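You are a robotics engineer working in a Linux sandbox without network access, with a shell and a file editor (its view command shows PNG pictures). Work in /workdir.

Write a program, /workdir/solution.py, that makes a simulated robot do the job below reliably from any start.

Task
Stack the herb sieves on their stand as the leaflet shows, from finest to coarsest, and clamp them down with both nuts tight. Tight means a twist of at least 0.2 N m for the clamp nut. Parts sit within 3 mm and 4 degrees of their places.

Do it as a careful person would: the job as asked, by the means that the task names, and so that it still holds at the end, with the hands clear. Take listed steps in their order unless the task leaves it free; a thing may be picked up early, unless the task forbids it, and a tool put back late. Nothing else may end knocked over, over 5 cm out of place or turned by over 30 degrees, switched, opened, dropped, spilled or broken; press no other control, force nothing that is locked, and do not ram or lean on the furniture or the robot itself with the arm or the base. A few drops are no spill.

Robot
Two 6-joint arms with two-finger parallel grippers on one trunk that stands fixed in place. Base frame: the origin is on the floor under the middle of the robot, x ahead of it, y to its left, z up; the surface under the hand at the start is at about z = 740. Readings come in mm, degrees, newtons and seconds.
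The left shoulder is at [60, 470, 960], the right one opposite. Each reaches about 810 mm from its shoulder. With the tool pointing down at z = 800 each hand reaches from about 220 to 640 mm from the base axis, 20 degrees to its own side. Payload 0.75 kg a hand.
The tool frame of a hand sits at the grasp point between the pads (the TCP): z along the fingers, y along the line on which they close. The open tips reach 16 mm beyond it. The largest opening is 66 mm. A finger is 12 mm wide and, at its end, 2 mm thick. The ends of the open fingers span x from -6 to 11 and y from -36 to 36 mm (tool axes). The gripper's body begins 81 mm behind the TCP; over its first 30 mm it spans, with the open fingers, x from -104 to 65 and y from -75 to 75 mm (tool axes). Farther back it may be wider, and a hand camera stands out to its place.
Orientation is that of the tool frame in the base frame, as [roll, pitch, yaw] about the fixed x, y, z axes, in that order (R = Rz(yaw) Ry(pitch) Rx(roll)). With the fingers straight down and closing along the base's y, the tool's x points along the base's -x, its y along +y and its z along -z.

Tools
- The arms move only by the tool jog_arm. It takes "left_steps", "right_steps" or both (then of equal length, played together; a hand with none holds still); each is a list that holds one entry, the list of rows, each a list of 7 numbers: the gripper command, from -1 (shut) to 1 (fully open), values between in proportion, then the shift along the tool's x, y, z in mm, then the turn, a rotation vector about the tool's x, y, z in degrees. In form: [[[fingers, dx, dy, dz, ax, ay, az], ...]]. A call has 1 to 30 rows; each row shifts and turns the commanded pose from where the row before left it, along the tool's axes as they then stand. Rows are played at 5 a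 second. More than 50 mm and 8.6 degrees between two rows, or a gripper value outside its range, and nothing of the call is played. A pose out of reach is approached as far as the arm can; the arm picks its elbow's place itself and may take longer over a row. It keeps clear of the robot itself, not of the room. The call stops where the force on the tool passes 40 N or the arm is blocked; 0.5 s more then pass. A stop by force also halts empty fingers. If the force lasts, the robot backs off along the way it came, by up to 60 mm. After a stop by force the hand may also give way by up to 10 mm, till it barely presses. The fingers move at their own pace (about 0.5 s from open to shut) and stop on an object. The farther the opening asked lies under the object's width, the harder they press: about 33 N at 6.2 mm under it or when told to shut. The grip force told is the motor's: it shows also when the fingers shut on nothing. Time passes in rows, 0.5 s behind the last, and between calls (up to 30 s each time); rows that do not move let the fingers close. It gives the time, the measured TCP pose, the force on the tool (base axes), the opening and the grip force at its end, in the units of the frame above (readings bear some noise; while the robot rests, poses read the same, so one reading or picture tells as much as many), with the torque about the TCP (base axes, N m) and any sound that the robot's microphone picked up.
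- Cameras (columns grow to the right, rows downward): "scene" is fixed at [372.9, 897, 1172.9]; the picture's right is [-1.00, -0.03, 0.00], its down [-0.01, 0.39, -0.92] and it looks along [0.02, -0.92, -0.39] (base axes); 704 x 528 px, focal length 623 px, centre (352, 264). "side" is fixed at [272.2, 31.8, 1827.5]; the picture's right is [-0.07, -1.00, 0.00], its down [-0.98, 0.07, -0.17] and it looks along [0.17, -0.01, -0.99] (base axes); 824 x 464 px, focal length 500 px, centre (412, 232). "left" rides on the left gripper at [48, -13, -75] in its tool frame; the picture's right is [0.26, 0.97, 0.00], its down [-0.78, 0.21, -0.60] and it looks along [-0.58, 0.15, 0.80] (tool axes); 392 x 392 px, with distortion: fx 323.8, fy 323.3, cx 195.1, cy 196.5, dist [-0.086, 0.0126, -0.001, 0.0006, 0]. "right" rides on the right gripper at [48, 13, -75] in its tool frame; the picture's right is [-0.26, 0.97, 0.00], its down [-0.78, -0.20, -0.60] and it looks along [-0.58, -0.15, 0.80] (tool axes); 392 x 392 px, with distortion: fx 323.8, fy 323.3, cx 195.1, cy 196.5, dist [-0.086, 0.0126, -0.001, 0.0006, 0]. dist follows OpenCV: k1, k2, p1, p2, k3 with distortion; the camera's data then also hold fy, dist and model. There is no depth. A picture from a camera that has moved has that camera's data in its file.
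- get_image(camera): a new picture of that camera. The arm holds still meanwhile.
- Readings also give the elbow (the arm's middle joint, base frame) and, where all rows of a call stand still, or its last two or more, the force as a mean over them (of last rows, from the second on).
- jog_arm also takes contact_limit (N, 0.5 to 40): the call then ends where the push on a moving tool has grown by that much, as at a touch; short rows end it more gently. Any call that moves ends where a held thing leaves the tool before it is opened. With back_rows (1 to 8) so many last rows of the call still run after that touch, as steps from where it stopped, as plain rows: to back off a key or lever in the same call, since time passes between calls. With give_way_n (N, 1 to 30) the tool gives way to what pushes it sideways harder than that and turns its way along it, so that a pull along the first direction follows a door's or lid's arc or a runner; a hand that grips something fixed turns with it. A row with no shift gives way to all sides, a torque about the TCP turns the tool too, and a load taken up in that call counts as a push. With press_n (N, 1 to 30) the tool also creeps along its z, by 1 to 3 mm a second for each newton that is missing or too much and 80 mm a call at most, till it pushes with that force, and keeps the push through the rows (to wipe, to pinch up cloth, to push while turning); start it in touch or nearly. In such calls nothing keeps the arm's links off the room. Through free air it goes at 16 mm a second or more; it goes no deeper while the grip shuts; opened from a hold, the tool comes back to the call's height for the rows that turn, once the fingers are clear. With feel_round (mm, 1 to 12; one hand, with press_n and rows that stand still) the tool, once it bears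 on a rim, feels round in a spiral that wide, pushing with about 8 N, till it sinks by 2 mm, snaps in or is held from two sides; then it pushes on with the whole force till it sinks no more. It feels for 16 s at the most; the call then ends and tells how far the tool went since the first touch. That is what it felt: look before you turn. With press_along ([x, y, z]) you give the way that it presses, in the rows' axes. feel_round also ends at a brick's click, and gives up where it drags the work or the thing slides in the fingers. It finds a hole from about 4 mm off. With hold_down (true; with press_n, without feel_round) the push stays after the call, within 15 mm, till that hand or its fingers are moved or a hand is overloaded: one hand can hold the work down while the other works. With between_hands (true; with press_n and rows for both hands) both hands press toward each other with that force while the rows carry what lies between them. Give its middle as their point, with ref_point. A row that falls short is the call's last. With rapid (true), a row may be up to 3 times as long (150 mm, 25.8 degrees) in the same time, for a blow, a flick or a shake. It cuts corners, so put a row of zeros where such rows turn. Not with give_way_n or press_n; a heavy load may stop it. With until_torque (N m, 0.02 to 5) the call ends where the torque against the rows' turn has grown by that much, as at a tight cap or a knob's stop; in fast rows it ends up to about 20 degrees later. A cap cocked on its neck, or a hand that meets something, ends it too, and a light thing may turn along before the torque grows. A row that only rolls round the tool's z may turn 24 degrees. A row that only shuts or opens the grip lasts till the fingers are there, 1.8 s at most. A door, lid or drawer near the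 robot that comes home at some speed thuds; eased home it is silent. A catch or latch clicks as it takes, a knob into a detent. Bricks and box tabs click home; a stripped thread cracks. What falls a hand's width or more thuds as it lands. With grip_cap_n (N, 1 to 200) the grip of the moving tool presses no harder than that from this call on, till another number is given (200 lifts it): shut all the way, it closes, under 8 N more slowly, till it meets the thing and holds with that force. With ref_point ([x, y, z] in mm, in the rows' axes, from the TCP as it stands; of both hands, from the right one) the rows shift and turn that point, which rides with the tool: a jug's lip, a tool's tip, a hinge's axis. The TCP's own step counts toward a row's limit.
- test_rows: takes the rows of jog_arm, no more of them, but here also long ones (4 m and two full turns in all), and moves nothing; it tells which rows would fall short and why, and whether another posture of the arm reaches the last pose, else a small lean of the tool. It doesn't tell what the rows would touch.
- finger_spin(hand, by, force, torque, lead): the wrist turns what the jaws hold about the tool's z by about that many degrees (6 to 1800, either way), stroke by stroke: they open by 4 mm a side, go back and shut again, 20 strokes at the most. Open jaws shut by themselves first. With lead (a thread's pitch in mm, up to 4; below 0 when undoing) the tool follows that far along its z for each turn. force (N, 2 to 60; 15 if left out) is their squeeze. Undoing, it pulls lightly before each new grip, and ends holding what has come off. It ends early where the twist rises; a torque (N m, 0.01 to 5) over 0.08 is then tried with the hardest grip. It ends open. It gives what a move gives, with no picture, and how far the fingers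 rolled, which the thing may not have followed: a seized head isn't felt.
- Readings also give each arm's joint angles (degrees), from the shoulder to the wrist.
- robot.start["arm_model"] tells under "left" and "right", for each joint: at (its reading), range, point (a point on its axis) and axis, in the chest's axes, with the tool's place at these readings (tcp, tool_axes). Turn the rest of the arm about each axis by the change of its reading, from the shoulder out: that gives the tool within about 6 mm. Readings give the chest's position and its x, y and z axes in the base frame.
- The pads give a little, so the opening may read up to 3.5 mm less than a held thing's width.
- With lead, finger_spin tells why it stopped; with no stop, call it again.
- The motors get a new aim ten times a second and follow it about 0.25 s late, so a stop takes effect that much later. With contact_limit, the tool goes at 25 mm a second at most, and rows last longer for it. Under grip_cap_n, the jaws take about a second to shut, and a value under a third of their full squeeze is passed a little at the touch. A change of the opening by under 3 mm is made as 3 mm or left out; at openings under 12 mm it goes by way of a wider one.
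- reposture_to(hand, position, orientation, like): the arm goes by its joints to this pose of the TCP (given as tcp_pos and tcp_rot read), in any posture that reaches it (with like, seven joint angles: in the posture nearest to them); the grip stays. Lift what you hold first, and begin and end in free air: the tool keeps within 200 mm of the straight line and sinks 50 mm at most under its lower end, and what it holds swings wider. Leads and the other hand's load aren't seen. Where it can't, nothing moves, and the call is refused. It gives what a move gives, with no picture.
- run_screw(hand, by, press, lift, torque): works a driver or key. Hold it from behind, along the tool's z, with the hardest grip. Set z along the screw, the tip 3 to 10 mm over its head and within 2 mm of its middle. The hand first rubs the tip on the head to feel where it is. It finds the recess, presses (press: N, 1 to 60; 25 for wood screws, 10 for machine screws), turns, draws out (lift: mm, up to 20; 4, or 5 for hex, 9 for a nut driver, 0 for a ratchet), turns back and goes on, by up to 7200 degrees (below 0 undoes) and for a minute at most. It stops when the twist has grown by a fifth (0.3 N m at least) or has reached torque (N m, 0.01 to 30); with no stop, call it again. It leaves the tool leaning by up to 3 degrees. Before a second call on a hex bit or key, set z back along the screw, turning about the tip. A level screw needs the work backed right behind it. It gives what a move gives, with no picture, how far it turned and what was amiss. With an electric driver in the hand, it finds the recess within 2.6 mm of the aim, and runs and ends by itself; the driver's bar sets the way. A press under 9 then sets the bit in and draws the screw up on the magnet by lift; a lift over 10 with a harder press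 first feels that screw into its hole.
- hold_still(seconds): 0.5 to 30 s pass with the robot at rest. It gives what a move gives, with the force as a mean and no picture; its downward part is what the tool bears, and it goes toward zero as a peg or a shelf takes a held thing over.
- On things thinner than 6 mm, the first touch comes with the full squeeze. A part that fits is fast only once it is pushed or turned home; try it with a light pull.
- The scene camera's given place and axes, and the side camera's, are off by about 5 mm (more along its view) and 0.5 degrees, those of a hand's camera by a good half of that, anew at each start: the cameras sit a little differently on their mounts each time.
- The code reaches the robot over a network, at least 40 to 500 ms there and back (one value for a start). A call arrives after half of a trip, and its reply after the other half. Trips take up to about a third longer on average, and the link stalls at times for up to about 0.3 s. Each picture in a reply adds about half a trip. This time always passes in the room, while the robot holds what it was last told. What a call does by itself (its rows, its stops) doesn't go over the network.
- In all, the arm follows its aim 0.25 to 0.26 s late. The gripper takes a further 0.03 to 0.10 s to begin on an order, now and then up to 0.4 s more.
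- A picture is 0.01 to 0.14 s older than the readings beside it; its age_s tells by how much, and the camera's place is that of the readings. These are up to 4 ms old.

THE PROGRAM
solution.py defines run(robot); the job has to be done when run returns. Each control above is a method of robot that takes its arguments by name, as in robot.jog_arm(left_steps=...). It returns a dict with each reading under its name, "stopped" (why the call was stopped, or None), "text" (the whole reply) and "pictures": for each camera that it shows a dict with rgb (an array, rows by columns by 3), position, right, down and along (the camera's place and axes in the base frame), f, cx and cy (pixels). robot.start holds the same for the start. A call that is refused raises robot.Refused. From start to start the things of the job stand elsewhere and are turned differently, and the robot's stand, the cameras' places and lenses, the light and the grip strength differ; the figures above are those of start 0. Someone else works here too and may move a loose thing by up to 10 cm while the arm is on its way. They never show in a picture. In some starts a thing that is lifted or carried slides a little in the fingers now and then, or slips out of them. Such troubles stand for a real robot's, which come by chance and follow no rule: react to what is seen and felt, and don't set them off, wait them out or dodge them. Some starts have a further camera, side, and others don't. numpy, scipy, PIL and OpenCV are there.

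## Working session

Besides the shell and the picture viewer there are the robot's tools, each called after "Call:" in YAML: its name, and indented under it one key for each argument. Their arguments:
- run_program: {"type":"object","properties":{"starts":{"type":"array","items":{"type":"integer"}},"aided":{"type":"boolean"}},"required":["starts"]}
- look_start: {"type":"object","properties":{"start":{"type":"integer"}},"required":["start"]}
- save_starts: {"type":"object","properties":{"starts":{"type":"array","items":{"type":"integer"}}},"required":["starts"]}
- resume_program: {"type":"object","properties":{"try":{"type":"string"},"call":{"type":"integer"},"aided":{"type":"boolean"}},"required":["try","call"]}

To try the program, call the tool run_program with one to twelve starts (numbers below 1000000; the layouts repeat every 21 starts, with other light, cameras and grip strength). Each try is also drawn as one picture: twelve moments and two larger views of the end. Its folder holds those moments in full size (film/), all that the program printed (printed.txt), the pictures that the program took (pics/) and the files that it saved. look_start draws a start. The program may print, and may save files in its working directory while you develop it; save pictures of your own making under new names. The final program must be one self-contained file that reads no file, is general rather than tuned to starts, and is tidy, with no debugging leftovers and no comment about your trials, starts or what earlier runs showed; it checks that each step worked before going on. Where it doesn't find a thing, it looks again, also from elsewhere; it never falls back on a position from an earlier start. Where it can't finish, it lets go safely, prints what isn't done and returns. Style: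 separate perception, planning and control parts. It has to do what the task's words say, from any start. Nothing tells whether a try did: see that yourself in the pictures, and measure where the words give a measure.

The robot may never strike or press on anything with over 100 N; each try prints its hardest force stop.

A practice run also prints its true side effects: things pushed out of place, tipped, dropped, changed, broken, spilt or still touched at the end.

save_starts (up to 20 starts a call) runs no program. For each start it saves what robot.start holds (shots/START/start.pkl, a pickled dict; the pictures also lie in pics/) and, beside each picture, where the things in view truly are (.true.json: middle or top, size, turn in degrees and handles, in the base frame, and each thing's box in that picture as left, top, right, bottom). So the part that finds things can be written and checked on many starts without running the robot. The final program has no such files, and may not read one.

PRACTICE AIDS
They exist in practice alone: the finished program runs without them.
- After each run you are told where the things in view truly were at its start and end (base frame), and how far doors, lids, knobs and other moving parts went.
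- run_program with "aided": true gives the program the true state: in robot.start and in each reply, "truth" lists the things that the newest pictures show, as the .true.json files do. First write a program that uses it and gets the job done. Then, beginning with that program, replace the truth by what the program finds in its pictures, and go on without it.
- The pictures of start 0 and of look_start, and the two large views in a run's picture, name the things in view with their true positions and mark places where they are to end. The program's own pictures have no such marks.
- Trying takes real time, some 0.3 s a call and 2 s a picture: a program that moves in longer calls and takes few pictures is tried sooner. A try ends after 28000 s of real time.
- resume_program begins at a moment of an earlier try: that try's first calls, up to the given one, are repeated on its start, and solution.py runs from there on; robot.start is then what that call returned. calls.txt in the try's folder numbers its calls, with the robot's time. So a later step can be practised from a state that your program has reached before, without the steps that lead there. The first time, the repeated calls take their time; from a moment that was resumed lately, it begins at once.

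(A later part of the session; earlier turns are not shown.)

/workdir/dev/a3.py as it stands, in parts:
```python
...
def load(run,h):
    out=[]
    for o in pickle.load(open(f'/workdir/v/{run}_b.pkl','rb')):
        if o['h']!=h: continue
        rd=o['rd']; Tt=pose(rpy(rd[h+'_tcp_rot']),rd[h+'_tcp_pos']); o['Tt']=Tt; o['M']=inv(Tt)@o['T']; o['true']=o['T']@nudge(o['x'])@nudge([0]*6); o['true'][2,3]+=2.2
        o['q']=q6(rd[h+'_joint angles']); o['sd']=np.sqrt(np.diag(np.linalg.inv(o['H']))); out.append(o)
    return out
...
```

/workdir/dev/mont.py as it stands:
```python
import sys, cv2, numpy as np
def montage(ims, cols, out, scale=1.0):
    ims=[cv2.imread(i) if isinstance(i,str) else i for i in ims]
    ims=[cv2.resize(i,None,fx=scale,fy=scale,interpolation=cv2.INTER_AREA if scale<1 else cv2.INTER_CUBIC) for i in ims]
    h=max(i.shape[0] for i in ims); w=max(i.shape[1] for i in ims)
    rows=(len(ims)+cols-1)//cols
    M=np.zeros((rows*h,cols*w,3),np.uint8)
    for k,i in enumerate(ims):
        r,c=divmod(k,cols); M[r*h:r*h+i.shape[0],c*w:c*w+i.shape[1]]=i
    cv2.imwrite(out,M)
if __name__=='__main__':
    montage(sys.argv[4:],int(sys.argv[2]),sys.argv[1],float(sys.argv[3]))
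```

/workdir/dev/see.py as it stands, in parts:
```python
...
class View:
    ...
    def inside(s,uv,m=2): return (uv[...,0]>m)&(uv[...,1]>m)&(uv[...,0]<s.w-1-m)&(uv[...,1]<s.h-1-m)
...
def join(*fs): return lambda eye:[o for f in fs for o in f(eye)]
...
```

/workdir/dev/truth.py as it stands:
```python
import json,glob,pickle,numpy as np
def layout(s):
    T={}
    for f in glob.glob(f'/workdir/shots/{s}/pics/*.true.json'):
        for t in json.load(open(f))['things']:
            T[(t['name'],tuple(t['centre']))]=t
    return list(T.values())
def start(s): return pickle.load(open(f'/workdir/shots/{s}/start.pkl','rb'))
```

```bash
cd /workdir && python3 - <<'E'
import pickle,numpy as np
np.set_printoptions(precision=2,suppress=True,linewidth=220)
o=pickle.load(open(f'runs/011_start0/out.pkl','rb'))
for h in('left','right'):
    for tag in('sweep','one0','one1','one2'):
        X=[x for x in o if x[0]==tag]; M=np.array([x[2][h][0] for x in X]); print(h,tag)
        for j in (range(6) if tag=='sweep' else range(3)): print('  ',j,' '.join('%d'%round(100*v) for v in np.diff(M[:,j])))
    for x in o:
        if x[0].startswith('dith'): print(x[0],x[2][h][0])
E
```

```text
left sweep
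   0 -2 5 -2 2 0 11 8 -3 -1 -2 4 -2 2 -1 12 -3 8 8 7 2 -2 0 0 2 8 3 4 6 -2 -1 9 4 0 7
   1 17 2 4 -1 0 8 3 -2 9 11 1 0 0 25 9 -3 2 0 2 -2 1 11 -1 0 16 22 4 0 0 9 4 1 7 8
   2 -2 5 14 5 24 -9 10 10 -3 3 1 6 2 7 -14 8 -7 4 8 20 18 -2 4 5 -10 -4 3 -1 3 0 3 3 9 0
   3 55 -13 12 12 22 6 -15 32 -21 56 -12 11 12 6 -11 14 -7 -6 10 -1 33 41 0 -1 -23 21 -3 4 16 42 -6 -3 25 8
   4 34 3 2 -5 25 1 7 -8 5 45 -2 -6 6 68 14 -27 23 -4 -2 -7 -11 48 -2 -6 73 -19 -7 10 -3 38 3 -4 3 33
   5 -18 23 -19 9 8 5 27 -10 8 -17 21 -18 10 -1 36 20 47 11 15 3 -9 -2 0 2 38 -5 5 11 -14 -2 13 6 -9 82
left one0
   0 -2 20 0 0 0 9 0 5 0 12 0
   1 -7 6 -1 1 1 0 1 -1 1 -1 1
   2 13 -6 4 2 1 0 1 3 1 5 1
left one1
   0 0 1 -4 0 2 0 12 0 0 -6 0
   1 1 3 0 -1 0 2 8 -1 4 3 2
   2 1 -7 5 5 4 -1 -3 5 -5 7 5
left one2
   0 27 -1 0 0 2 3 0 -1 0 0 -4
   1 5 0 1 0 6 -2 2 -1 0 4 -1
   2 3 2 1 5 -10 17 -2 5 5 -5 8
dither6 [-0.04  0.54  0.21  0.75  0.04  0.05]
dither6 [-0.05  0.19  0.13  1.1  -0.24 -0.56]
dither6 [0.06 0.69 0.12 0.39 0.37 0.25]
dither6 [-0.16  0.28 -0.07  0.61 -0.22 -0.03]
dither10 [-0.24  0.76  0.19  0.71 -0.06 -0.15]
dither10 [-0.19  0.29 -0.11  1.45 -0.1  -0.86]
dither10 [-0.18  0.78  0.06  0.85  0.05 -0.54]
dither10 [-0.23  0.45 -0.37  1.24 -0.1  -0.65]
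dither16 [-0.15  0.95 -0.06  1.07 -0.1  -0.77]
dither16 [-0.22  0.31 -0.11  0.74  0.09 -0.09]
dither16 [-0.29  0.7  -0.21  0.99 -0.11 -0.51]
dither16 [-0.19  0.55 -0.45  1.25 -0.11 -0.95]
right sweep
   0 4 0 6 3 1 1 -4 23 1 0 1 4 15 -2 1 4 5 5 3 -7 10 -4 -2 1 3 8 -3 1 5 7 2 4 3 2
   1 6 -1 0 18 2 4 12 2 3 -2 -1 18 0 4 -1 0 3 12 -1 -5 30 6 3 -4 6 -3 2 2 16 3 2 1 5 -6
   2 0 11 18 -3 4 -1 8 -1 14 11 4 -7 3 0 5 6 5 -4 6 15 1 -1 3 19 -4 14 7 18 -3 -1 4 0 -3 27
   3 1 31 1 1 31 0 1 1 1 31 0 -7 0 32 0 1 1 33 1 0 -3 11 32 1 -8 1 42 2 -7 12 23 4 1 1
   4 14 -1 13 14 13 7 9 8 3 10 -2 28 -4 14 -4 14 2 10 5 1 38 5 1 -5 29 -1 -3 0 27 6 13 18 18 -12
   5 4 4 -4 52 -5 1 -4 23 1 -5 1 55 15 -7 0 4 5 20 3 -7 41 -5 3 1 5 -3 10 1 7 15 9 24 -7 1
right one0
   0 0 1 0 7 0 0 0 1 0 1 9
   1 7 -2 0 0 0 0 -1 1 7 -1 2
   2 -6 2 1 2 0 1 -1 -1 -6 4 3
right one1
   0 0 1 1 0 1 -1 0 1 0 0 -1
   1 0 1 -1 0 -1 46 -1 -2 0 0 0
   2 1 -1 4 1 4 -8 0 4 1 0 -1
right one2
   0 0 0 -1 1 0 0 5 -1 4 2 1
   1 0 0 2 -1 0 0 4 0 1 -1 -1
   2 0 1 -2 5 1 1 -7 2 26 1 3
dither6 [-0.27  0.14  0.18  0.73  0.05 -0.11]
dither6 [-0.32 -0.09  0.31  0.72 -0.15 -0.26]
dither6 [-0.16  0.15  0.18  0.63  0.04 -0.08]
dither6 [-0.36 -0.09  0.31  0.83  0.05 -0.31]
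dither10 [-0.17  0.27  0.21  0.63 -0.01 -0.09]
dither10 [-0.14  0.08  0.19  0.72 -0.1  -0.08]
dither10 [-0.27  0.37  0.11  0.63  0.1  -0.29]
dither10 [-0.36 -0.01  0.19  0.82 -0.11 -0.32]
dither16 [-0.21 -0.14  0.31  0.82 -0.01 -0.17]
dither16 [-0.3   0.09  0.18  0.82 -0.1  -0.25]
dither16 [-0.37  0.04  0.33  0.83 -0.09 -0.43]
dither16 [-0.35 -0.08  0.49  0.82 -0.34 -0.51]
```

```bash
cd /workdir && python3 - <<'E'
import cv2,sys; sys.path.insert(0,'dev'); from mont import montage
a=cv2.imread('runs/006_start0/pics/026_right.png')[130:250,110:295]; b=cv2.imread('runs/006_start0/pics/024_right.png')[130:250,110:295]
g=lambda i:(255*(i/255.)**.6).astype('uint8')
import glob
F=sorted(glob.glob('runs/006_start0/pics/*.png')); print([f[-13:] for f in F[-9:]])
montage([g(a),g(b)],2,'v/b.png',4.2)
montage(F[-7:]+sorted(glob.glob('runs/004_start0/pics/06*_right.png'))[:1],4,'v/a.png',1)
E
```

```text
['076_right.png', '079_right.png', '/082_left.png', '/084_left.png', '097_right.png', '099_right.png', '101_right.png', '104_right.png', '106_right.png']
```

View /workdir/v/b.png

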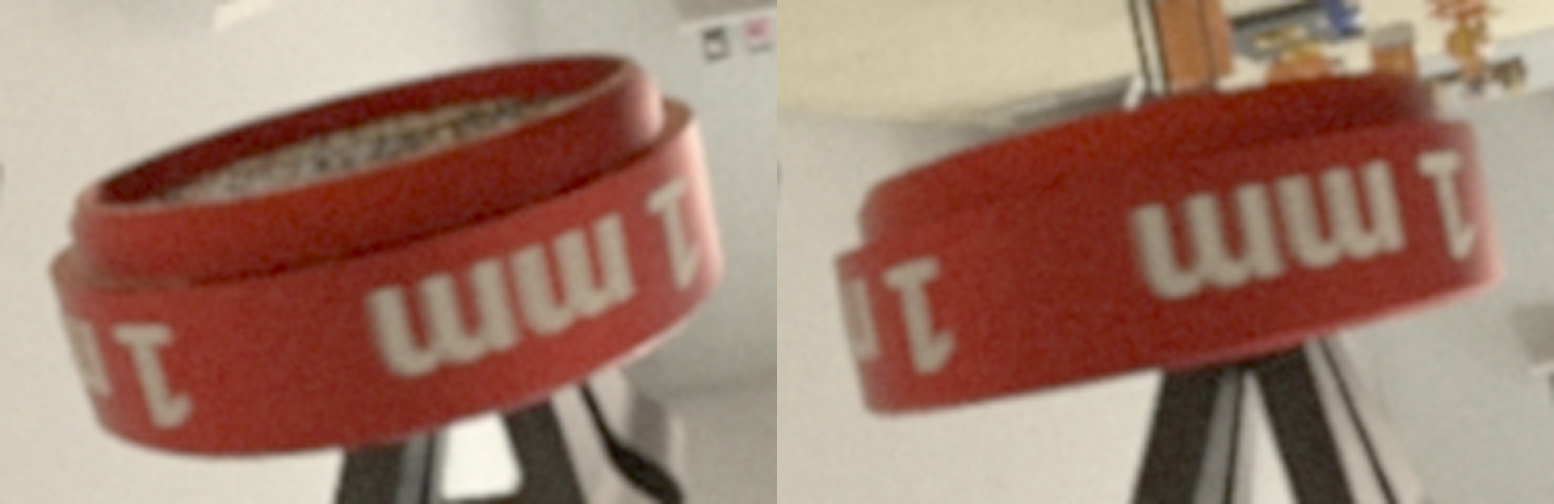

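View /workdir/v/a.png

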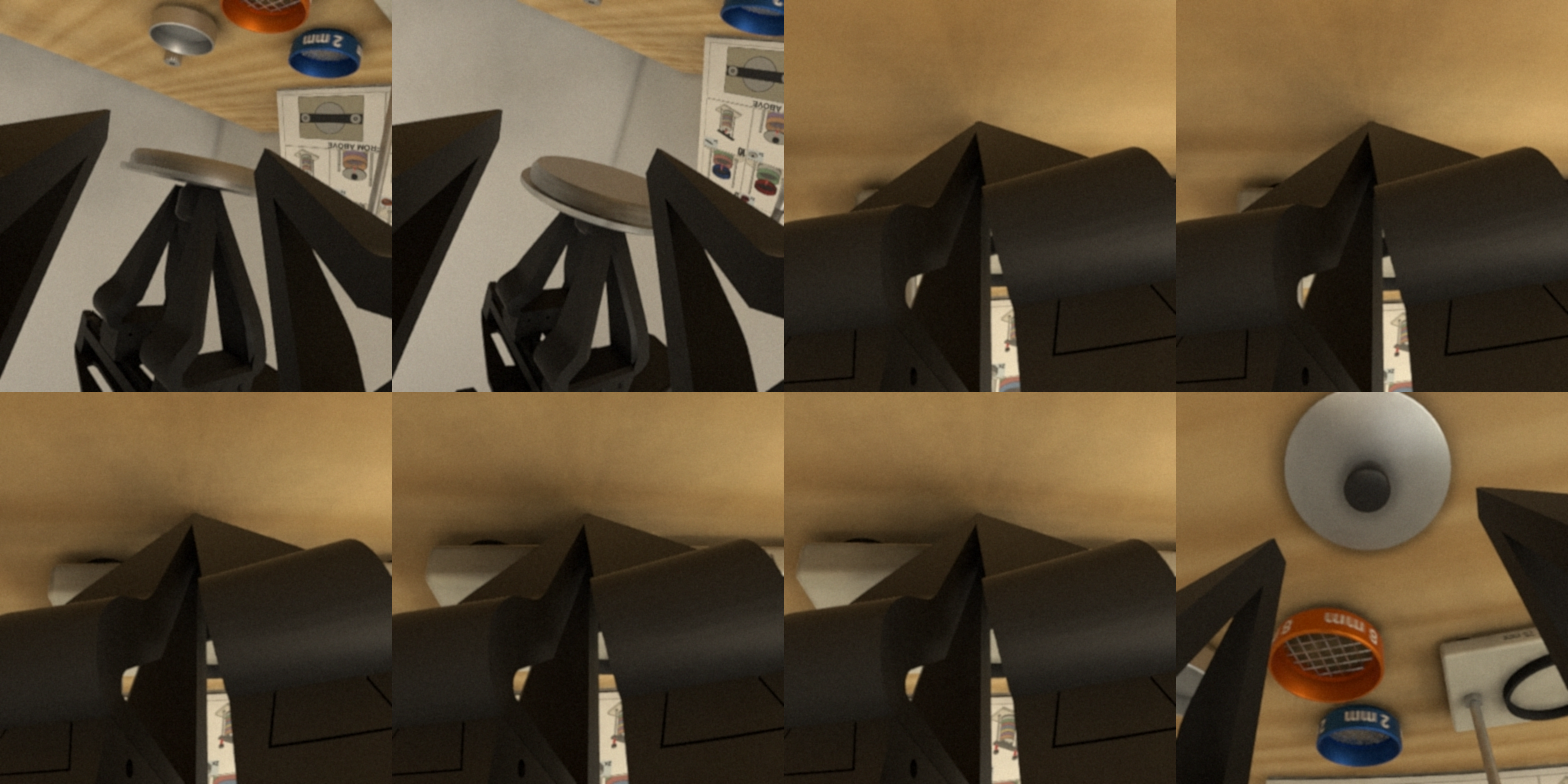

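```bash
mkdir -p /workdir/src && cd /workdir && cat > src/p0_head.py <<'E'
"""Stack the herb sieves on their stand, finest first, and clamp them with the bar and both nuts.

The file has four parts: perception (finds things and calibrates the arms with the hand cameras),
planning (grips and collision-free paths), control (moves the soft arms) and the job itself.
Lengths are in mm and angles in degrees. Poses are 4x4 matrices in the base frame.
"""
import itertools
import math

import cv2
import numpy as np
from scipy import ndimage

# ---------------------------------------------------------------------------------------------
# The things of the job. A part's frame is at the middle of its underside, z up, x along it.
# ---------------------------------------------------------------------------------------------

TABLE = 740.0
SIEVES = ("green", "red", "blue", "yellow", "purple", "orange")  # 0.5, 1, 2, 4, 6 and 8 mm mesh
STACK_ORDER = ("pan",) + SIEVES + ("lid",)
RING_RADIUS, RING_BORE, RING_HEIGHT = 39.1, 36.2, 26.0  # the pan and the sieves
SKIRT_RADIUS, SKIRT_HEIGHT = 35.6, 8.0
LID_TOP, KNOB_RADIUS, KNOB_TOP = 10.0, 10.0, 27.0
BAR_LENGTH, BAR_WIDTH, BEAM_BOTTOM, BAR_TOP = 160.0, 24.0, 21.0, 31.4
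NUT_RADIUS, NUT_HEIGHT = 12.5, 18.0
PLATE_LENGTH, PLATE_WIDTH, PLATE_BOTTOM, PLATE_TOP = 162.7, 108.4, 6.0, 17.8
SEAT_RADIUS, SEAT_TOP = 40.5, 26.2
ROD_OFFSET, ROD_RADIUS, ROD_TOP = 64.0, 4.0, 214.0

# ---------------------------------------------------------------------------------------------
# Geometry
# ---------------------------------------------------------------------------------------------


def pose(rotation=np.eye(3), place=(0, 0, 0)):
    matrix = np.eye(4)
    matrix[:3, :3], matrix[:3, 3] = rotation, place
    return matrix


def shift(x=0.0, y=0.0, z=0.0):
    return pose(place=(x, y, z))


def turn(axis, angle):
    """Rotation about the x, y or z axis (0, 1, 2)."""
    c, s = math.cos(math.radians(angle)), math.sin(math.radians(angle))
    i, j = (axis + 1) % 3, (axis + 2) % 3
    matrix = np.eye(4)
    matrix[i, i], matrix[i, j], matrix[j, i], matrix[j, j] = c, -s, s, c
    return matrix


def nudge(step):
    """The pose that a shift and a rotation vector make."""
    return pose(cv2.Rodrigues(np.radians(np.asarray(step[3:], float)))[0], step[:3])


def rotation_vector(matrix):
    axis = np.array([matrix[2, 1] - matrix[1, 2], matrix[0, 2] - matrix[2, 0], matrix[1, 0] - matrix[0, 1]]) / 2
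    sine = np.linalg.norm(axis)
    return axis * math.degrees(math.atan2(sine, (np.trace(matrix[:3, :3]) - 1) / 2)) / max(sine, 1e-12)


def inverse(matrix):
    return pose(matrix[:3, :3].T, -matrix[:3, :3].T @ matrix[:3, 3])


def transform(matrix, points):
    return np.asarray(points, float) @ matrix[:3, :3].T + matrix[:3, 3]


def standing(x, y, z=TABLE, yaw=0.0):
    return shift(x, y, z) @ turn(2, yaw)


def yaw_of(matrix):
    return math.degrees(math.atan2(matrix[1, 0], matrix[0, 0]))


def lean_of(matrix):
    return math.degrees(math.acos(min(1.0, matrix[2, 2])))


def bearing(vector):
    return math.degrees(math.atan2(vector[1], vector[0]))


def wrap(angle, period=360.0):
    return (angle + period / 2) % period - period / 2


def unit(vectors):
    return vectors / (np.linalg.norm(vectors, axis=-1, keepdims=True) + 1e-12)


def ramp(value, zero, one):
    return np.clip((value - zero) / (one - zero), 0, 1)


class Failure(Exception):
    """A step did not work."""


E
cat > src/p1_see.py <<'E'
# ---------------------------------------------------------------------------------------------
# Perception: colours, outlines and the fit of outlines to pictures
# ---------------------------------------------------------------------------------------------

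WOOD_FROM_GREY = np.array([0.18, -0.35])  # log(R/G) and log(B/G) of the table, less those of grey
PAINTS = {  # hue, its half range and the least saturation, in the same log colour plane
    "red": (-9, 22, 0.55), "orange": (-55, 14, 0.75), "yellow": (-84, 12, 0.68),
    "green": (-140, 35, 0.3), "blue": (140, 35, 0.28), "purple": (52, 35, 0.28)}
GAMMA = 2.2


def log_colour(rgb):
    logs = np.log(cv2.GaussianBlur(rgb.astype(np.float32), (0, 0), 0.9) + 4)
    return logs[..., 0] - logs[..., 1], logs[..., 2] - logs[..., 1], logs.max(-1)


def wood_colour(images):
    """The commonest wood-like colour in one camera's images. It gives that camera's colour cast."""
    reds, blues = np.arange(0.06, 0.44, 0.01), np.arange(-0.68, -0.24, 0.01)
    counts = 0
    for image in images:
        red, blue, light = log_colour(image)
        lit = light > math.log(50)
        counts = counts + np.histogram2d(red[lit], blue[lit], [reds, blues])[0]
    i, j = np.unravel_index(ndimage.gaussian_filter(counts, 1.5).argmax(), counts.shape)
    return np.array([reds[i], blues[j]]) + 0.005


def sample(image, pixels):
    """Bilinear samples of an image at an array of pixel places."""
    flat = np.clip(pixels, -1e4, 1e4).astype(np.float32).reshape(-1, 2)
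    count = len(flat)
    flat = np.vstack([flat, np.zeros((512 - count % 512, 2), np.float32)]).reshape(-1, 512, 2)
    values = cv2.remap(image, flat, None, cv2.INTER_LINEAR, borderMode=cv2.BORDER_REPLICATE)
    return values.reshape((-1,) + image.shape[2:])[:count].reshape(pixels.shape[:-1] + image.shape[2:])


class Slack:
    """A small unknown correction of a pose (shift, rotation vector), with the spread expected of each part."""

    def __init__(self, *spread):
        self.spread = np.array(spread, float)
        self.value = np.zeros(6)
        self.doubt = self.spread.copy()


def matrix_of(link):
    return nudge(link.value) if isinstance(link, Slack) else link


def compose(chain):
    """The pose at the end of a chain of fixed poses and slacks."""
    matrix = np.eye(4)
    for link in chain:
        matrix = matrix @ matrix_of(link)
    return matrix


class View:
    """One picture, with its lens, the chain that leads to its camera and its colour classes."""

    def __init__(self, picture, wood, hand, mount, opening):
        self.rgb, self.hand, self.chain, self.opening = picture["rgb"], hand, hand + mount, opening
        self.focal = np.array([picture["f"], picture.get("fy", picture["f"])])
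        self.centre = np.array([picture["cx"], picture["cy"]])
        self.distortion = np.array(picture.get("dist", np.zeros(5)), float)
        self.size = np.array(self.rgb.shape[1::-1])
        red, blue, self.light = log_colour(self.rgb)
        self.red, self.blue = red - wood[0] + WOOD_FROM_GREY[0], blue - wood[1] + WOOD_FROM_GREY[1]
        on_wood = np.hypot(red - wood[0], blue - wood[1]) < 0.1
        self.light -= np.median(self.light[on_wood]) if on_wood.sum() > 500 else math.log(150)
        self.linear = cv2.GaussianBlur((self.rgb.astype(np.float32) / 255) ** GAMMA, (0, 0), 0.6)
        self.maps = {}
        self.fingers = np.zeros(self.rgb.shape[:2], np.float32)
        for side in (1, -1):
            corners = transform(inverse(compose(mount)), finger_hull(opening, side))
            hull = cv2.convexHull(self.project(corners[corners[:, 2] > 12]).astype(np.int32))
            cv2.fillConvexPoly(self.fingers, hull, 1.0)

    def map(self, name):
        """How well each pixel fits a colour class, from 0 to 1."""
        if name not in self.maps:
            saturation, lit = np.hypot(self.red, self.blue), ramp(self.light, -1.15, -0.75)
            if name == "dark":
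                fits = (1 - lit) * ramp(saturation, 0.55, 0.35)
            elif name == "grey":
                fits = lit * ramp(saturation, 0.27, 0.15)
            elif name == "wood":
                off = np.hypot(self.red - 0.2, (self.blue + 0.39) * 0.7)
                fits = ramp(off, 0.2, 0.11) * ramp(self.light, -1.5, -1.1)
            else:
                hue, width, least = PAINTS[name]
                off = np.abs(wrap(np.degrees(np.arctan2(self.blue, self.red)) - hue))
                fits = ramp(off, width + 4, width - 4) * ramp(saturation, least - 0.1, least + 0.1)
                fits = fits * ramp(self.light, -2.4, -1.9)
            self.maps[name] = fits.astype(np.float32)
        return self.maps[name]

    def project(self, points):
        """The pixels of points given in the camera's frame."""
        depth = np.maximum(points[..., 2], 1.0)
        x, y = points[..., 0] / depth, points[..., 1] / depth
        k1, k2, p1, p2, k3 = self.distortion
        r2 = np.minimum(x * x + y * y, 2.0)
        gain = 1 + r2 * (k1 + r2 * (k2 + r2 * k3))
        bent = [x * gain + 2 * p1 * x * y + p2 * (r2 + 2 * x * x), y * gain + p1 * (r2 + 2 * y * y) + 2 * p2 * x * y]
        return np.stack(bent, -1) * self.focal + self.centre

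    def pixels(self, points):
        """The pixels of points given in the base frame."""
        return self.project(transform(inverse(compose(self.chain)), points))

    def on_level(self, pixels, z):
        """Where the rays of pixels meet a level plane."""
        lens = np.array([[self.focal[0], 0, self.centre[0]], [0, self.focal[1], self.centre[1]], [0, 0, 1]])
        flat = cv2.undistortPoints(np.asarray(pixels, float).reshape(-1, 1, 2), lens, self.distortion)[:, 0]
        camera = compose(self.chain)
        rays = np.c_[flat, np.ones(len(flat))] @ camera[:3, :3].T
        return camera[:3, 3] + rays * (z - camera[2, 3]) / np.minimum(rays[:, 2:], -1e-3)

    def within(self, pixels):
        return ((pixels > 2) & (pixels < self.size - 3)).all(-1)

    def shows(self, pixels):
        return self.within(pixels) & (sample(self.fingers, pixels) < 0.5)


# A shape is a list of functions. Each takes the camera's place in the thing's frame and gives the points,
# tangents and outward directions of a piece of the outline, and the colour class just inside it (None: any).


def circle(radius, z, count):
    angles = (np.arange(count) + 0.5) * 2 * math.pi / count
    out = np.c_[np.cos(angles), np.sin(angles), np.zeros(count)]
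    return out * radius + [0, 0, z], np.c_[-out[:, 1], out[:, 0], out[:, 2]], out


def segment(start, end, out, step=4.0):
    start, end = np.array(start, float), np.array(end, float)
    count = max(2, int(np.linalg.norm(end - start) / step))
    points = start + (end - start) * ((np.arange(count) + 0.5) / count)[:, None]
    return points, np.tile(unit(end - start), (count, 1)), np.tile(np.array(out, float), (count, 1))


def joined(pieces, colour):
    pieces = pieces or [(np.zeros((0, 3)),) * 3]
    return tuple(np.vstack(arrays) for arrays in zip(*pieces)) + (colour,)


def line(start, end, out, colour, step=4.0):
    return lambda eye: segment(start, end, out, step) + (colour,)


def disc(radius, z, colour, count=72, at=(0, 0), hole=False):
    points, tangents, out = circle(radius, z, count)
    return lambda eye: (points + [*at, 0], tangents, -out if hole else out, colour)


def turned(rings, colour, count=72):
    """The round edges of a turned thing that lie on its silhouette. Rings are (radius, z)."""
    def piece(eye):
        pieces = []
        for radius, z in rings:
            points, tangents, out = circle(radius, z, count)
            across = unit(np.cross(tangents, points - eye))
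            across *= np.sign((across * out).sum(1))[:, None]
            outermost = np.ones(count, bool)
            for other_radius, other_z in rings:
                outermost &= (across * out).sum(1) * (other_radius - radius) + across[:, 2] * (other_z - z) < 1e-6
            pieces.append((points[outermost], tangents[outermost], across[outermost]))
        return joined(pieces, colour)
    return piece


def flanks(radius, low, high, colour, at=(0, 0), step=2.5):
    """The two straight sides of an upright cylinder."""
    def piece(eye):
        towards = eye[:2] - at
        if np.linalg.norm(towards) < radius * 1.05:
            return joined([], colour)
        half = math.degrees(math.acos(radius / np.linalg.norm(towards)))
        outs = [turn(2, bearing(towards) + side * half)[:3, 0] for side in (1, -1)]
        return joined([segment(out * radius + [*at, low], out * radius + [*at, high], out, step) for out in outs], colour)
    return piece


def block(length, width, low, high, colour):
    """The edges of a box that lie on its silhouette."""
    middle, half, axes = np.array([0, 0, (low + high) / 2]), np.array([length, width, high - low]) / 2, np.eye(3)

    def piece(eye):
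        pieces, towards = [], eye - middle
        for i, a, b in itertools.product(range(3), (-1, 1), (-1, 1)):
            j, k = (i + 1) % 3, (i + 2) % 3
            if (a * towards[j] > half[j]) != (b * towards[k] > half[k]):
                centre, along = middle + a * half[j] * axes[j] + b * half[k] * axes[k], (half[i] - 1) * axes[i]
                pieces.append(segment(centre - along, centre + along, a * axes[j] + b * axes[k]))
        return joined(pieces, colour)
    return piece


def sieve_shape(colour):
    rings = [(RING_RADIUS, RING_HEIGHT), (RING_RADIUS, SKIRT_HEIGHT), (SKIRT_RADIUS, 1.5), (SKIRT_RADIUS - 1.5, 0)]
    return [turned(rings, colour), flanks(RING_RADIUS, SKIRT_HEIGHT + 1, RING_HEIGHT - 1, colour)]


SHAPES = {
    **{colour: sieve_shape(colour) for colour in SIEVES},
    "pan": [disc(RING_RADIUS, RING_HEIGHT, "grey")],
    "lid": [disc(RING_RADIUS, LID_TOP, "grey"), turned([(KNOB_RADIUS, LID_TOP), (KNOB_RADIUS, KNOB_TOP)], "dark", 24)],
    "bar": [block(BAR_LENGTH, BAR_WIDTH, BEAM_BOTTOM, BAR_TOP, "dark")],
    "nut": [disc(NUT_RADIUS, NUT_HEIGHT, "grey", 36)],
    "stand": [block(PLATE_LENGTH, PLATE_WIDTH, PLATE_BOTTOM, PLATE_TOP, "grey"),
              turned([(SEAT_RADIUS, PLATE_TOP), (SEAT_RADIUS, SEAT_TOP)], "dark")]}


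def finger_hull(opening, side):
    """Points that enclose one finger, with a little margin, in the tool's frame."""
    z = np.linspace(17.0, -58.0, 16)
    half_width, thickness = 7.0 + (17 - z) * 0.29, 3.0 + (17 - z) * 0.35
    return np.vstack([np.c_[edge * half_width, side * (opening / 2 - 0.7 + face * thickness), z]
                      for edge in (1, -1) for face in (0, 1)])


class Sighting:
    """A shape at the end of a chain, as one view shows it."""

    def __init__(self, view, shape, chain, masked=True):
        self.view, self.shape, self.chain, self.masked = view, shape, chain, masked
        self.points, self.expected = np.zeros((0, 3)), 0

    def in_camera(self):
        return inverse(compose(self.view.chain)) @ compose(self.chain)

    def outline(self):
        """Each piece's points, their pixels and the outward directions in the picture, and its colour class."""
        relative, view = self.in_camera(), self.view
        eye = inverse(relative)[:3, 3]
        for piece in self.shape:
            points, tangents, out, colour = piece(eye)
            across = unit(np.cross(tangents, points - eye))
            across *= np.sign((across * out).sum(1))[:, None]
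            pixels, ahead, beside = (view.project(transform(relative, points + 0.1 * d)) for d in (0, tangents, across))
            normals = unit((ahead - pixels)[:, ::-1] * [-1, 1])
            normals *= np.sign((normals * (beside - pixels)).sum(1))[:, None]
            front = transform(relative, points)[:, 2] > 15
            yield points[front], pixels[front], normals[front], colour

    def match(self, width):
        """Looks across the outline, up to width pixels each way, for edges with the right colour inside."""
        view, found, self.expected = self.view, [], 0
        offsets = np.arange(-width - 2.5, width + 2.51, 0.5)
        for points, pixels, normals, colour in self.outline():
            shown = view.shows(pixels) if self.masked else view.within(pixels)
            points, pixels, normals = points[shown], pixels[shown], normals[shown]
            self.expected += len(points)
            probes = pixels[:, None] + normals[:, None] * offsets[:, None]
            colours = sample(view.linear, probes)
            slope = np.linalg.norm(colours[:, 2:] - colours[:, :-2], axis=2)[:, 3:-3]
            middle = slope[:, 1:-1]
            contrast = middle / (np.linalg.norm(colours, axis=2)[:, 5:-5] + 0.02)
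            fits = np.ones_like(middle)
            if colour:
                member = sample(view.map(colour), probes)
                fits = (member[:, :-10] + member[:, 2:-8]) * (2 - member[:, 10:] - member[:, 8:-2]) / 4
            if self.masked:
                fits = fits * view.shows(probes[:, 5:-5])
            score = (middle >= slope[:, :-2]) * (middle > slope[:, 2:]) * ramp(contrast, 0.02, 0.08) * fits
            score = score * np.sqrt(contrast) * np.exp(-0.5 * (offsets[5:-5] / width) ** 2)
            i, j = np.arange(len(points)), score.argmax(1)
            before, peak, after = slope[i, j], slope[i, j + 1], slope[i, j + 2]
            along = offsets[5:-5][j] + 0.25 * (before - after) / np.minimum(before - 2 * peak + after, -1e-9)
            good = (score[i, j] > 0) & (fits[i, j] > 0.2)
            found.append((points[good], (pixels + normals * along[:, None])[good], normals[good], fits[i, j][good]))
        self.points, self.edges, self.normals, self.weights = (np.concatenate(arrays) for arrays in zip(*found))

    def misfit(self, relative, moved=0.0):
        return ((self.view.project(transform(relative, self.points + moved)) - self.edges) * self.normals).sum(1)

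    def hits(self):
        return int((np.abs(self.misfit(self.in_camera())) < 1.2).sum()) if len(self.points) else 0

    def equations(self, scale):
        """Robust normal equations for a small motion of the thing in its own frame."""
        relative = self.in_camera()
        misfit = self.misfit(relative)
        slope = np.array([self.misfit(relative, step) - misfit for step in np.eye(3) * 0.01]).T * 100
        jacobian = np.c_[slope, np.radians(np.cross(self.points, slope))]
        # Neighbouring points err alike, so a long outline counts for no more than 40 points of 0.5 px.
        weights = self.weights / (1 + (misfit / scale) ** 2) ** 2 * min(1.0, 40 / len(misfit)) / 0.5 ** 2
        return jacobian.T @ (jacobian * weights[:, None]), jacobian.T @ (weights * misfit)

    def levers(self):
        """For each slack in the two chains, how it moves the thing against the camera."""
        to_thing = inverse(compose(self.chain))
        for sign, chain in ((1, self.chain), (-1, self.view.chain)):
            frame = to_thing
            for link in chain:
                frame = frame @ matrix_of(link)
                if isinstance(link, Slack):
                    spin = frame[:3, :3] * np.linalg.det(frame[:3, :3])
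                    lever = np.zeros((6, 6))
                    lever[:3, :3], lever[3:, 3:] = frame[:3, :3], spin
                    lever[:3, 3:] = np.radians(np.cross(frame[:3, 3], spin.T).T)
                    yield link, sign * lever


def adjust(sightings, slacks, scales):
    """Sets the slacks so that the outlines meet the edges matched to them. One robust step for each scale (px)."""
    index = {slack: 6 * k for k, slack in enumerate(slacks)}
    spread = np.concatenate([slack.spread for slack in slacks])
    for scale in scales:
        normal, pull = np.zeros((len(spread), len(spread))), np.zeros(len(spread))
        for sighting in sightings:
            if len(sighting.points):
                levers = np.zeros((6, len(spread)))
                for slack, lever in sighting.levers():
                    if slack in index:
                        levers[:, index[slack]:index[slack] + 6] += lever * slack.spread
                stiffness, force = sighting.equations(scale)
                normal += levers.T @ stiffness @ levers
                pull += levers.T @ force
        values = np.concatenate([slack.value for slack in slacks]) / np.maximum(spread, 1e-9)
        covariance = np.linalg.inv(normal + np.eye(len(spread)))
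        step, doubt = -spread * (covariance @ (pull + values)), spread * np.sqrt(np.diag(covariance))
        for slack, k in index.items():
            slack.value, slack.doubt = slack.value + step[k:k + 6], doubt[k:k + 6]


def fit(sightings, slacks, widths=(6, 3, 2)):
    """Matches and adjusts in turn, with ever narrower searches."""
    for width in widths:
        for sighting in sightings:
            sighting.match(width)
        adjust(sightings, slacks, [width, max(0.7, width * 0.4)])


E
cat > dev/lib.py <<'E'
import glob,pickle,sys,os,json
for _f in sorted(glob.glob('/workdir/src/p*.py')): exec(compile(open(_f).read(),_f,'exec'))
np.set_printoptions(precision=2,suppress=True,linewidth=200)
from mont import montage
def draw(view,sightings,scale=2,edges=False):
    im=cv2.resize(view.rgb[...,::-1],None,fx=scale,fy=scale,interpolation=cv2.INTER_CUBIC)
    dot=lambda u,c:cv2.circle(im,tuple(int(v) for v in np.clip((u+.5)*scale-.5,-1e4,1e4)*16),12,c,-1,cv2.LINE_AA,4)
    for s in sightings:
        if s.view is not view: continue
        for P,uv,n,cls in s.outline():
            for u in uv: dot(u,(255,255,0))
        if edges and len(s.points):
            for u in s.edges: dot(u,(255,0,255))
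    return im
def rpy(a): return turn(2,a[2])@turn(1,a[1])@turn(0,a[0])
E
cat > dev/f1.py <<'E'
from lib import *
import truth
def mk(p,rd,h,mount):
    u,_,v=np.linalg.svd(np.array([p['right'],p['down'],p['along']],float).T); C=pose(u@v,p['position']); T=shift(*rd[h+'_tcp_pos'])@rpy(rd[h+'_tcp_rot'])
    return View(p,wood_colour([p['rgb']]),[np.eye(4)],[mount,inverse(T)@C],rd[h+'_opening']),inverse(T)@C
L={'far':([-6,0,16],[-20,0,-32],[-1,-1,0]),'near':([6,2,16],[20,18,-32],[1,1,0]),'tip':([-5,0,16],[5,0,16],[0,-1,1])}
S={k:Slack(3,3 if k=='near' else 0,3,*( (9,9,0) if k=='near' else (0,9,0))) for k in L}
S['tip']=Slack(0,0,0,0,0,0)
sights=[];mounts=[];views=[];NM={'left':[],'right':[]}
for s in range(40):
    st=truth.start(s)
    for h in('left','right'):
        m=Slack(3,3,3,.3,.3,.3); v,M=mk(st['pictures'][h],st,h,m); mounts.append(m); views.append(v); NM[h].append(M)
        for side in(1,-1):
            for k,(a,b,o) in L.items():
                if k=='tip' and side==(1 if h=='left' else -1): continue
                sights.append(Sighting(v,[line(a,b,o,'dark',2)],[np.diag([1,side,1,1.])@shift(0,33,0),S[k]],False))
print(np.mean(NM['left'],0).round(4),np.std(NM['left'],0).max(),np.mean(NM['right'],0).round(4))
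montage([draw(v,sights,1) for v in views[:4]],4,'/workdir/v/b.png')
fit(sights,mounts+list(S.values()),(25,25,15,10,6,3,2))
for k in L: print(k,transform(nudge(S[k].value),L[k][:2]),S[k].doubt)
V=np.array([m.value for m in mounts]); print(V.mean(0),V.std(0),np.median([m.doubt for m in mounts],0))
print(np.percentile([s.hits()/max(1,s.expected) for s in sights],[5,25,50]),np.median(np.abs(np.concatenate([s.misfit(s.in_camera()) for s in sights if len(s.points)]))))
montage([draw(v,sights,2) for v in views[:4]],2,'/workdir/v/a.png',.8)
E
cd dev && time python3 f1.py
```

```text
[[  0.26  -0.78  -0.58  48.19]
 [  0.97   0.21   0.15 -12.82]
 [ -0.    -0.6    0.8  -74.58]
 [  0.     0.     0.     1.  ]] 0.3473177627704869 [[ -0.26  -0.78  -0.58  48.25]
 [  0.97  -0.21  -0.15  12.72]
 [  0.    -0.6    0.8  -74.53]
 [  0.     0.     0.     1.  ]]
far [[ -1.95   0.    13.85]
 [ -8.06   0.   -35.77]] [0.87 0.   2.71 0.   0.9  0.  ]
near [[  8.11   3.48  14.36]
 [ 18.    23.13 -33.31]] [0.9  1.03 2.7  1.05 0.46 0.  ]
tip [[-5.  0. 16.]
 [ 5.  0. 16.]] [0. 0. 0. 0. 0. 0.]
[-0.1   0.17 -0.5  -0.01  0.    0.01] [2.43 1.85 2.1  0.08 0.05 0.16] [0.73 0.41 1.87 0.28 0.27 0.24]
[0.  0.  0.6] 0.3729518915896455
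real	0m31.470s
user	0m27.859s
sys	0m1.398s
```

View /workdir/v/a.png

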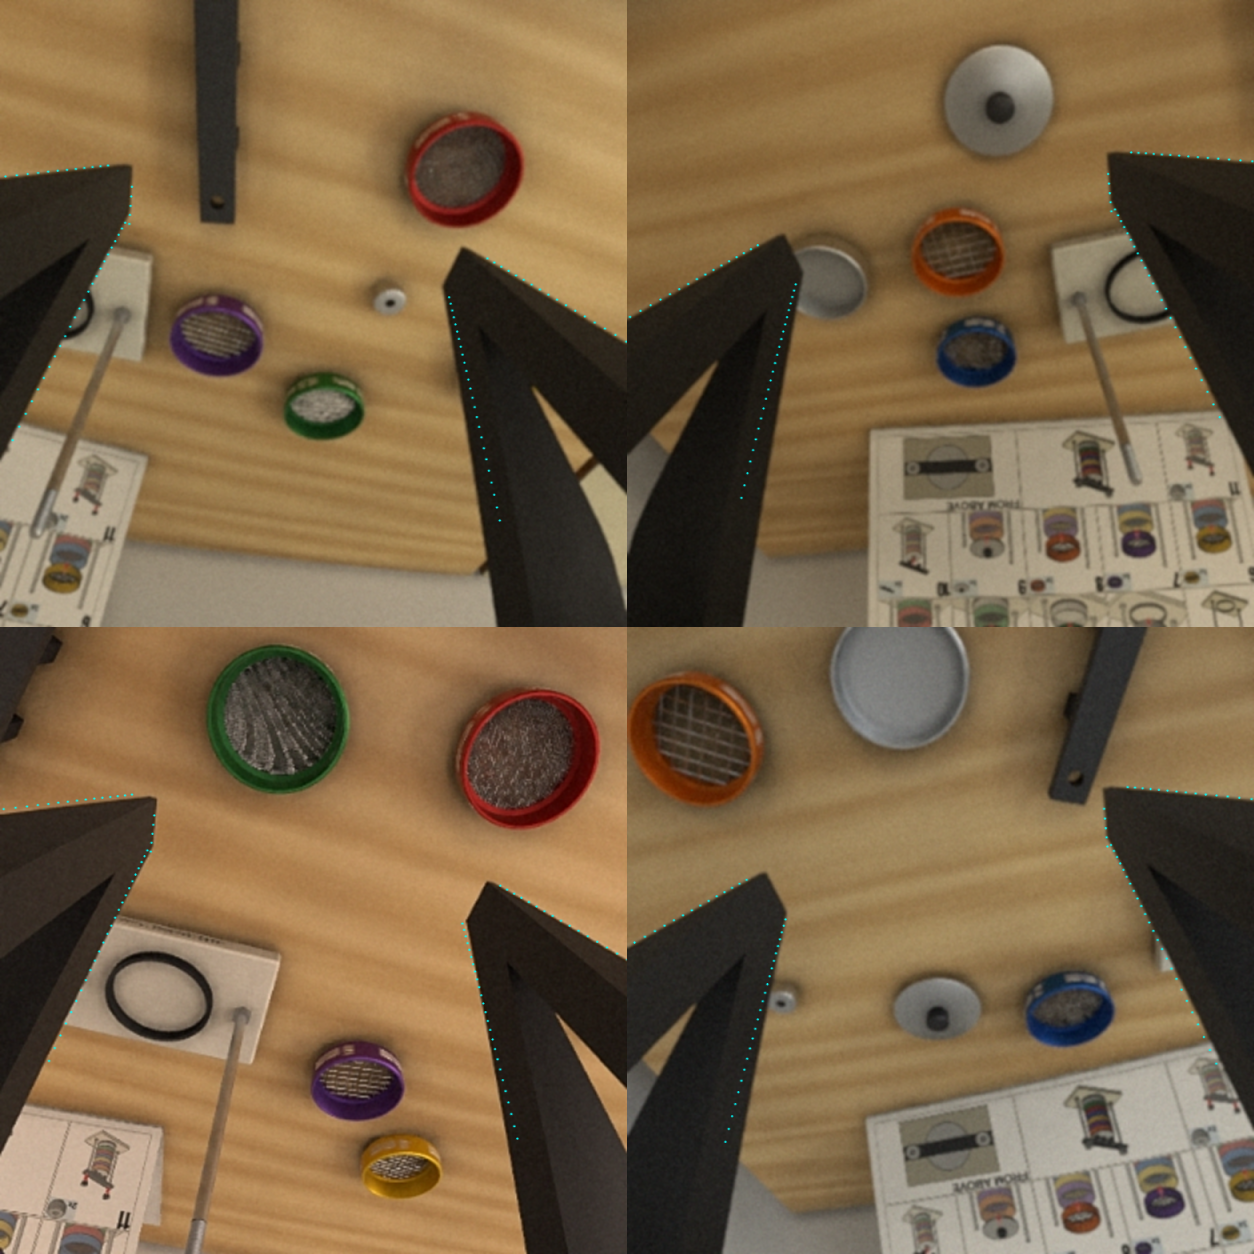

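```bash
cd /workdir/dev && python3 - <<'E'
from lib import *
import truth
log=pickle.load(open('/workdir/runs/007_start9/log.pkl','rb')); M={'left':[],'right':[]}
for n,k,o in log:
    if 'left_tcp_pos' in o: rd=o
    if n=='get_image':
        h=k['camera']; p=o['pictures'][h]
        u,_,v=np.linalg.svd(np.array([p['right'],p['down'],p['along']],float).T); C=pose(u@v,p['position']); T=shift(*rd[h+'_tcp_pos'])@rpy(rd[h+'_tcp_rot']); M[h].append(inverse(T)@C)
print({k:v for k,v in p.items() if k!='rgb'}, [k for k in o])
np.set_printoptions(precision=4)
for h in M:
    A=np.array(M[h]); m=np.median(A,0); print(h,m[:3],'\n',np.median(np.abs(A[:,:3,3]-m[:3,3]),0),np.abs(A[:,:3,3]-m[:3,3]).max(0),np.median([np.abs(rotation_vector(inverse(m)@a)) for a in A],0),rotation_vector(m))
for s in range(6):
    rd=truth.start(s); p=rd['pictures']['left'];h='left'
    u,_,v=np.linalg.svd(np.array([p['right'],p['down'],p['along']],float).T); C=pose(u@v,p['position']); T=shift(*rd[h+'_tcp_pos'])@rpy(rd[h+'_tcp_rot']); m=inverse(T)@C; print(m[:3,3],rotation_vector(m),p['f'],p['cx'],p['cy'],rd['chest position'])
print(rd['arm_model']['left'])
E
```

```text
{'position': array([250.4, -77.2, 875.6]), 'right': array([-0.3 ,  0.95,  0.04]), 'down': array([0.34, 0.07, 0.94]), 'along': array([ 0.89,  0.29, -0.34]), 'f': 323.8, 'cx': 195.1, 'cy': 196.5, 'fy': 323.3, 'dist': array([-0.09,  0.01, -0.  ,  0.  ,  0.  ]), 'model': 'radial', 'age_s': 0.037} ['stopped', 'text', 'time', 'left_tcp_pos', 'left_tcp_rot', 'left_contact_force', 'left_mean force', 'left_wrist_torque', 'left_opening', 'left_gripper_force', 'left_joint angles', 'left_elbow', 'right_tcp_pos', 'right_tcp_rot', 'right_contact_force', 'right_mean force', 'right_wrist_torque', 'right_opening', 'right_gripper_force', 'right_joint angles',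 'right_elbow', "right joints allow a turn about the tool's z of", 'chest position', 'chest axes', 'truth', 'pictures']
left [[  0.2557  -0.7757  -0.5771  48.167 ]
 [  0.9667   0.2053   0.1529 -12.2761]
 [ -0.0003  -0.5969   0.8023 -74.4782]] 
 [0.2574 0.1693 0.2534] [1.2469 0.7875 1.5493] [0.053  0.0561 0.0365] [-31.1769 -23.9808  72.4459]
right [[ -0.2557  -0.7757  -0.5769  48.3001]
 [  0.9668  -0.2053  -0.1524  12.3803]
 [ -0.0003  -0.5966   0.8025 -74.4601]] 
 [0.2815 0.1105 0.1733] [0.8746 0.8046 0.5743] [0.0379 0.0258 0.0434] [-25.6944 -33.3518 100.7852]
[ 47.8281 -13.0604 -74.0683] [-31.1643 -24.0512  72.348 ] 323.8 195.1 196.5 [0.0, -0.0, 959.9]
[ 48.2784 -13.1083 -74.6718] [-31.22   -23.93    72.3536] 323.8 195.1 196.5 [-0.0, -0.1, 959.8]
[ 48.4229 -12.4923 -74.5976] [-31.0781 -24.0145  72.4269] 323.8 195.1 196.5 [0.1, 0.0, 960.1]
[ 48.2586 -12.6331 -74.5118] [-31.171  -23.9876  72.4795] 323.8 195.1 196.5 [0.1, 0.1, 960.0]
[ 48.4296 -12.133  -74.5889] [-31.0247 -23.9974  72.4269] 323.8 195.1 196.5 [-0.3, -0.1, 960.2]
[ 48.4365 -12.7143 -74.1985] [-31.1633 -23.9271  72.4169] 323.8 195.1 196.5 [0.0, 0.1, 959.8]
{'at': [54.76, 29.63, 0.0, 66.32, 0.11, 85.12, 54.43], 'range': [[-175.0, 175.0], [-104.0, 70.0], [0.0, 0.0], [2.0, 178.0], [-175.0, 175.0], [-105.0, 126.0], [-175.0, 175.0]], 'point': [[60.0, 470.0, -48.0], [60.0, 470.0, 0.0], [60.0, 470.0, 0.0], [175.4, 306.6, 231.3], [290.2, 144.1, 210.6], [347.6, 62.8, 200.2], [346.3, 64.3, 95.5]], 'axis': [[0.0, 0.0, -1.0], [0.8168, 0.5769, 0.0], [0.0, 0.0, 0.0], [0.8168, 0.5769, 0.0], [-0.5738, 0.8124, 0.1037], [0.8167, 0.5771, -0.0019], [0.0124, -0.0142, 0.9998]], 'slides': [False, False, False, False, False, False, False], 'tcp': [345.2, 65.7, 0.5], 'tool_axes': [[-0.9999, 0.0048, 0.0117], [0.0049, 0.9999, 0.0142],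 [-0.0116, 0.0142, -0.9998]]}
```

```bash
cd /workdir/dev && python3 - <<'E'
s=open('f1.py').read()
s=s.replace("L={'far':([-6,0,16],[-20,0,-32],[-1,-1,0]),'near':([6,2,16],[20,18,-32],[1,1,0])","L={'far':([-5,0,13],[-16,0,-32],[-1,-1,0]),'near':([7,3,13],[18,20,-32],[1,1,0])")
s=s.replace("S={k:Slack(3,3 if k=='near' else 0,3,*( (9,9,0) if k=='near' else (0,9,0))) for k in L}","S={k:Slack(3,3,0,9,9,0) for k in L}")
s=s.replace("print(np.mean(NM","#").replace("montage([draw(v,sights,1)","#")
s=s.replace("[line(a,b,o,'dark',2)]","[line(a,b,o,'dark',2)]").replace("(25,25,15,10,6,3,2)","(30,30,20,15,10,6,3,2)")
s+="""
for k in range(5): print(np.percentile([s.hits()/max(1,s.expected) for s in sights[k::10]],[5,25,50]),np.median([s.misfit(s.in_camera()).mean() for s in sights[k::10] if len(s.points)]))
"""
open('f1.py','w').write(s)
E
python3 f1.py
```

```text
far [[ -3.27   0.45  13.36]
 [-18.54   4.57 -30.18]] [0.52 0.2  0.   0.12 0.21 0.  ]
near [[  7.84   6.56  12.81]
 [ 17.19  24.85 -32.05]] [0.37 0.64 0.   0.78 0.33 0.  ]
tip [[-5.  0. 16.]
 [ 5.  0. 16.]] [0. 0. 0. 0. 0. 0.]
[-0.01 -0.05 -0.38 -0.05  0.   -0.04] [2.43 1.81 3.24 0.2  0.12 0.58] [0.34 0.07 0.27 0.13 0.17 0.1 ]
[0.25 0.8  1.  ] 0.10076176104470408
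[0.96 1.   1.  ] -0.018834016761169775
[0.12 0.88 1.  ] -0.02042132582011149
[0.87 0.91 0.96] -0.030110482307257096
[0.54 0.92 1.  ] 0.02012994875096234
[0.  0.6 0.8] -0.006547122528647253
```

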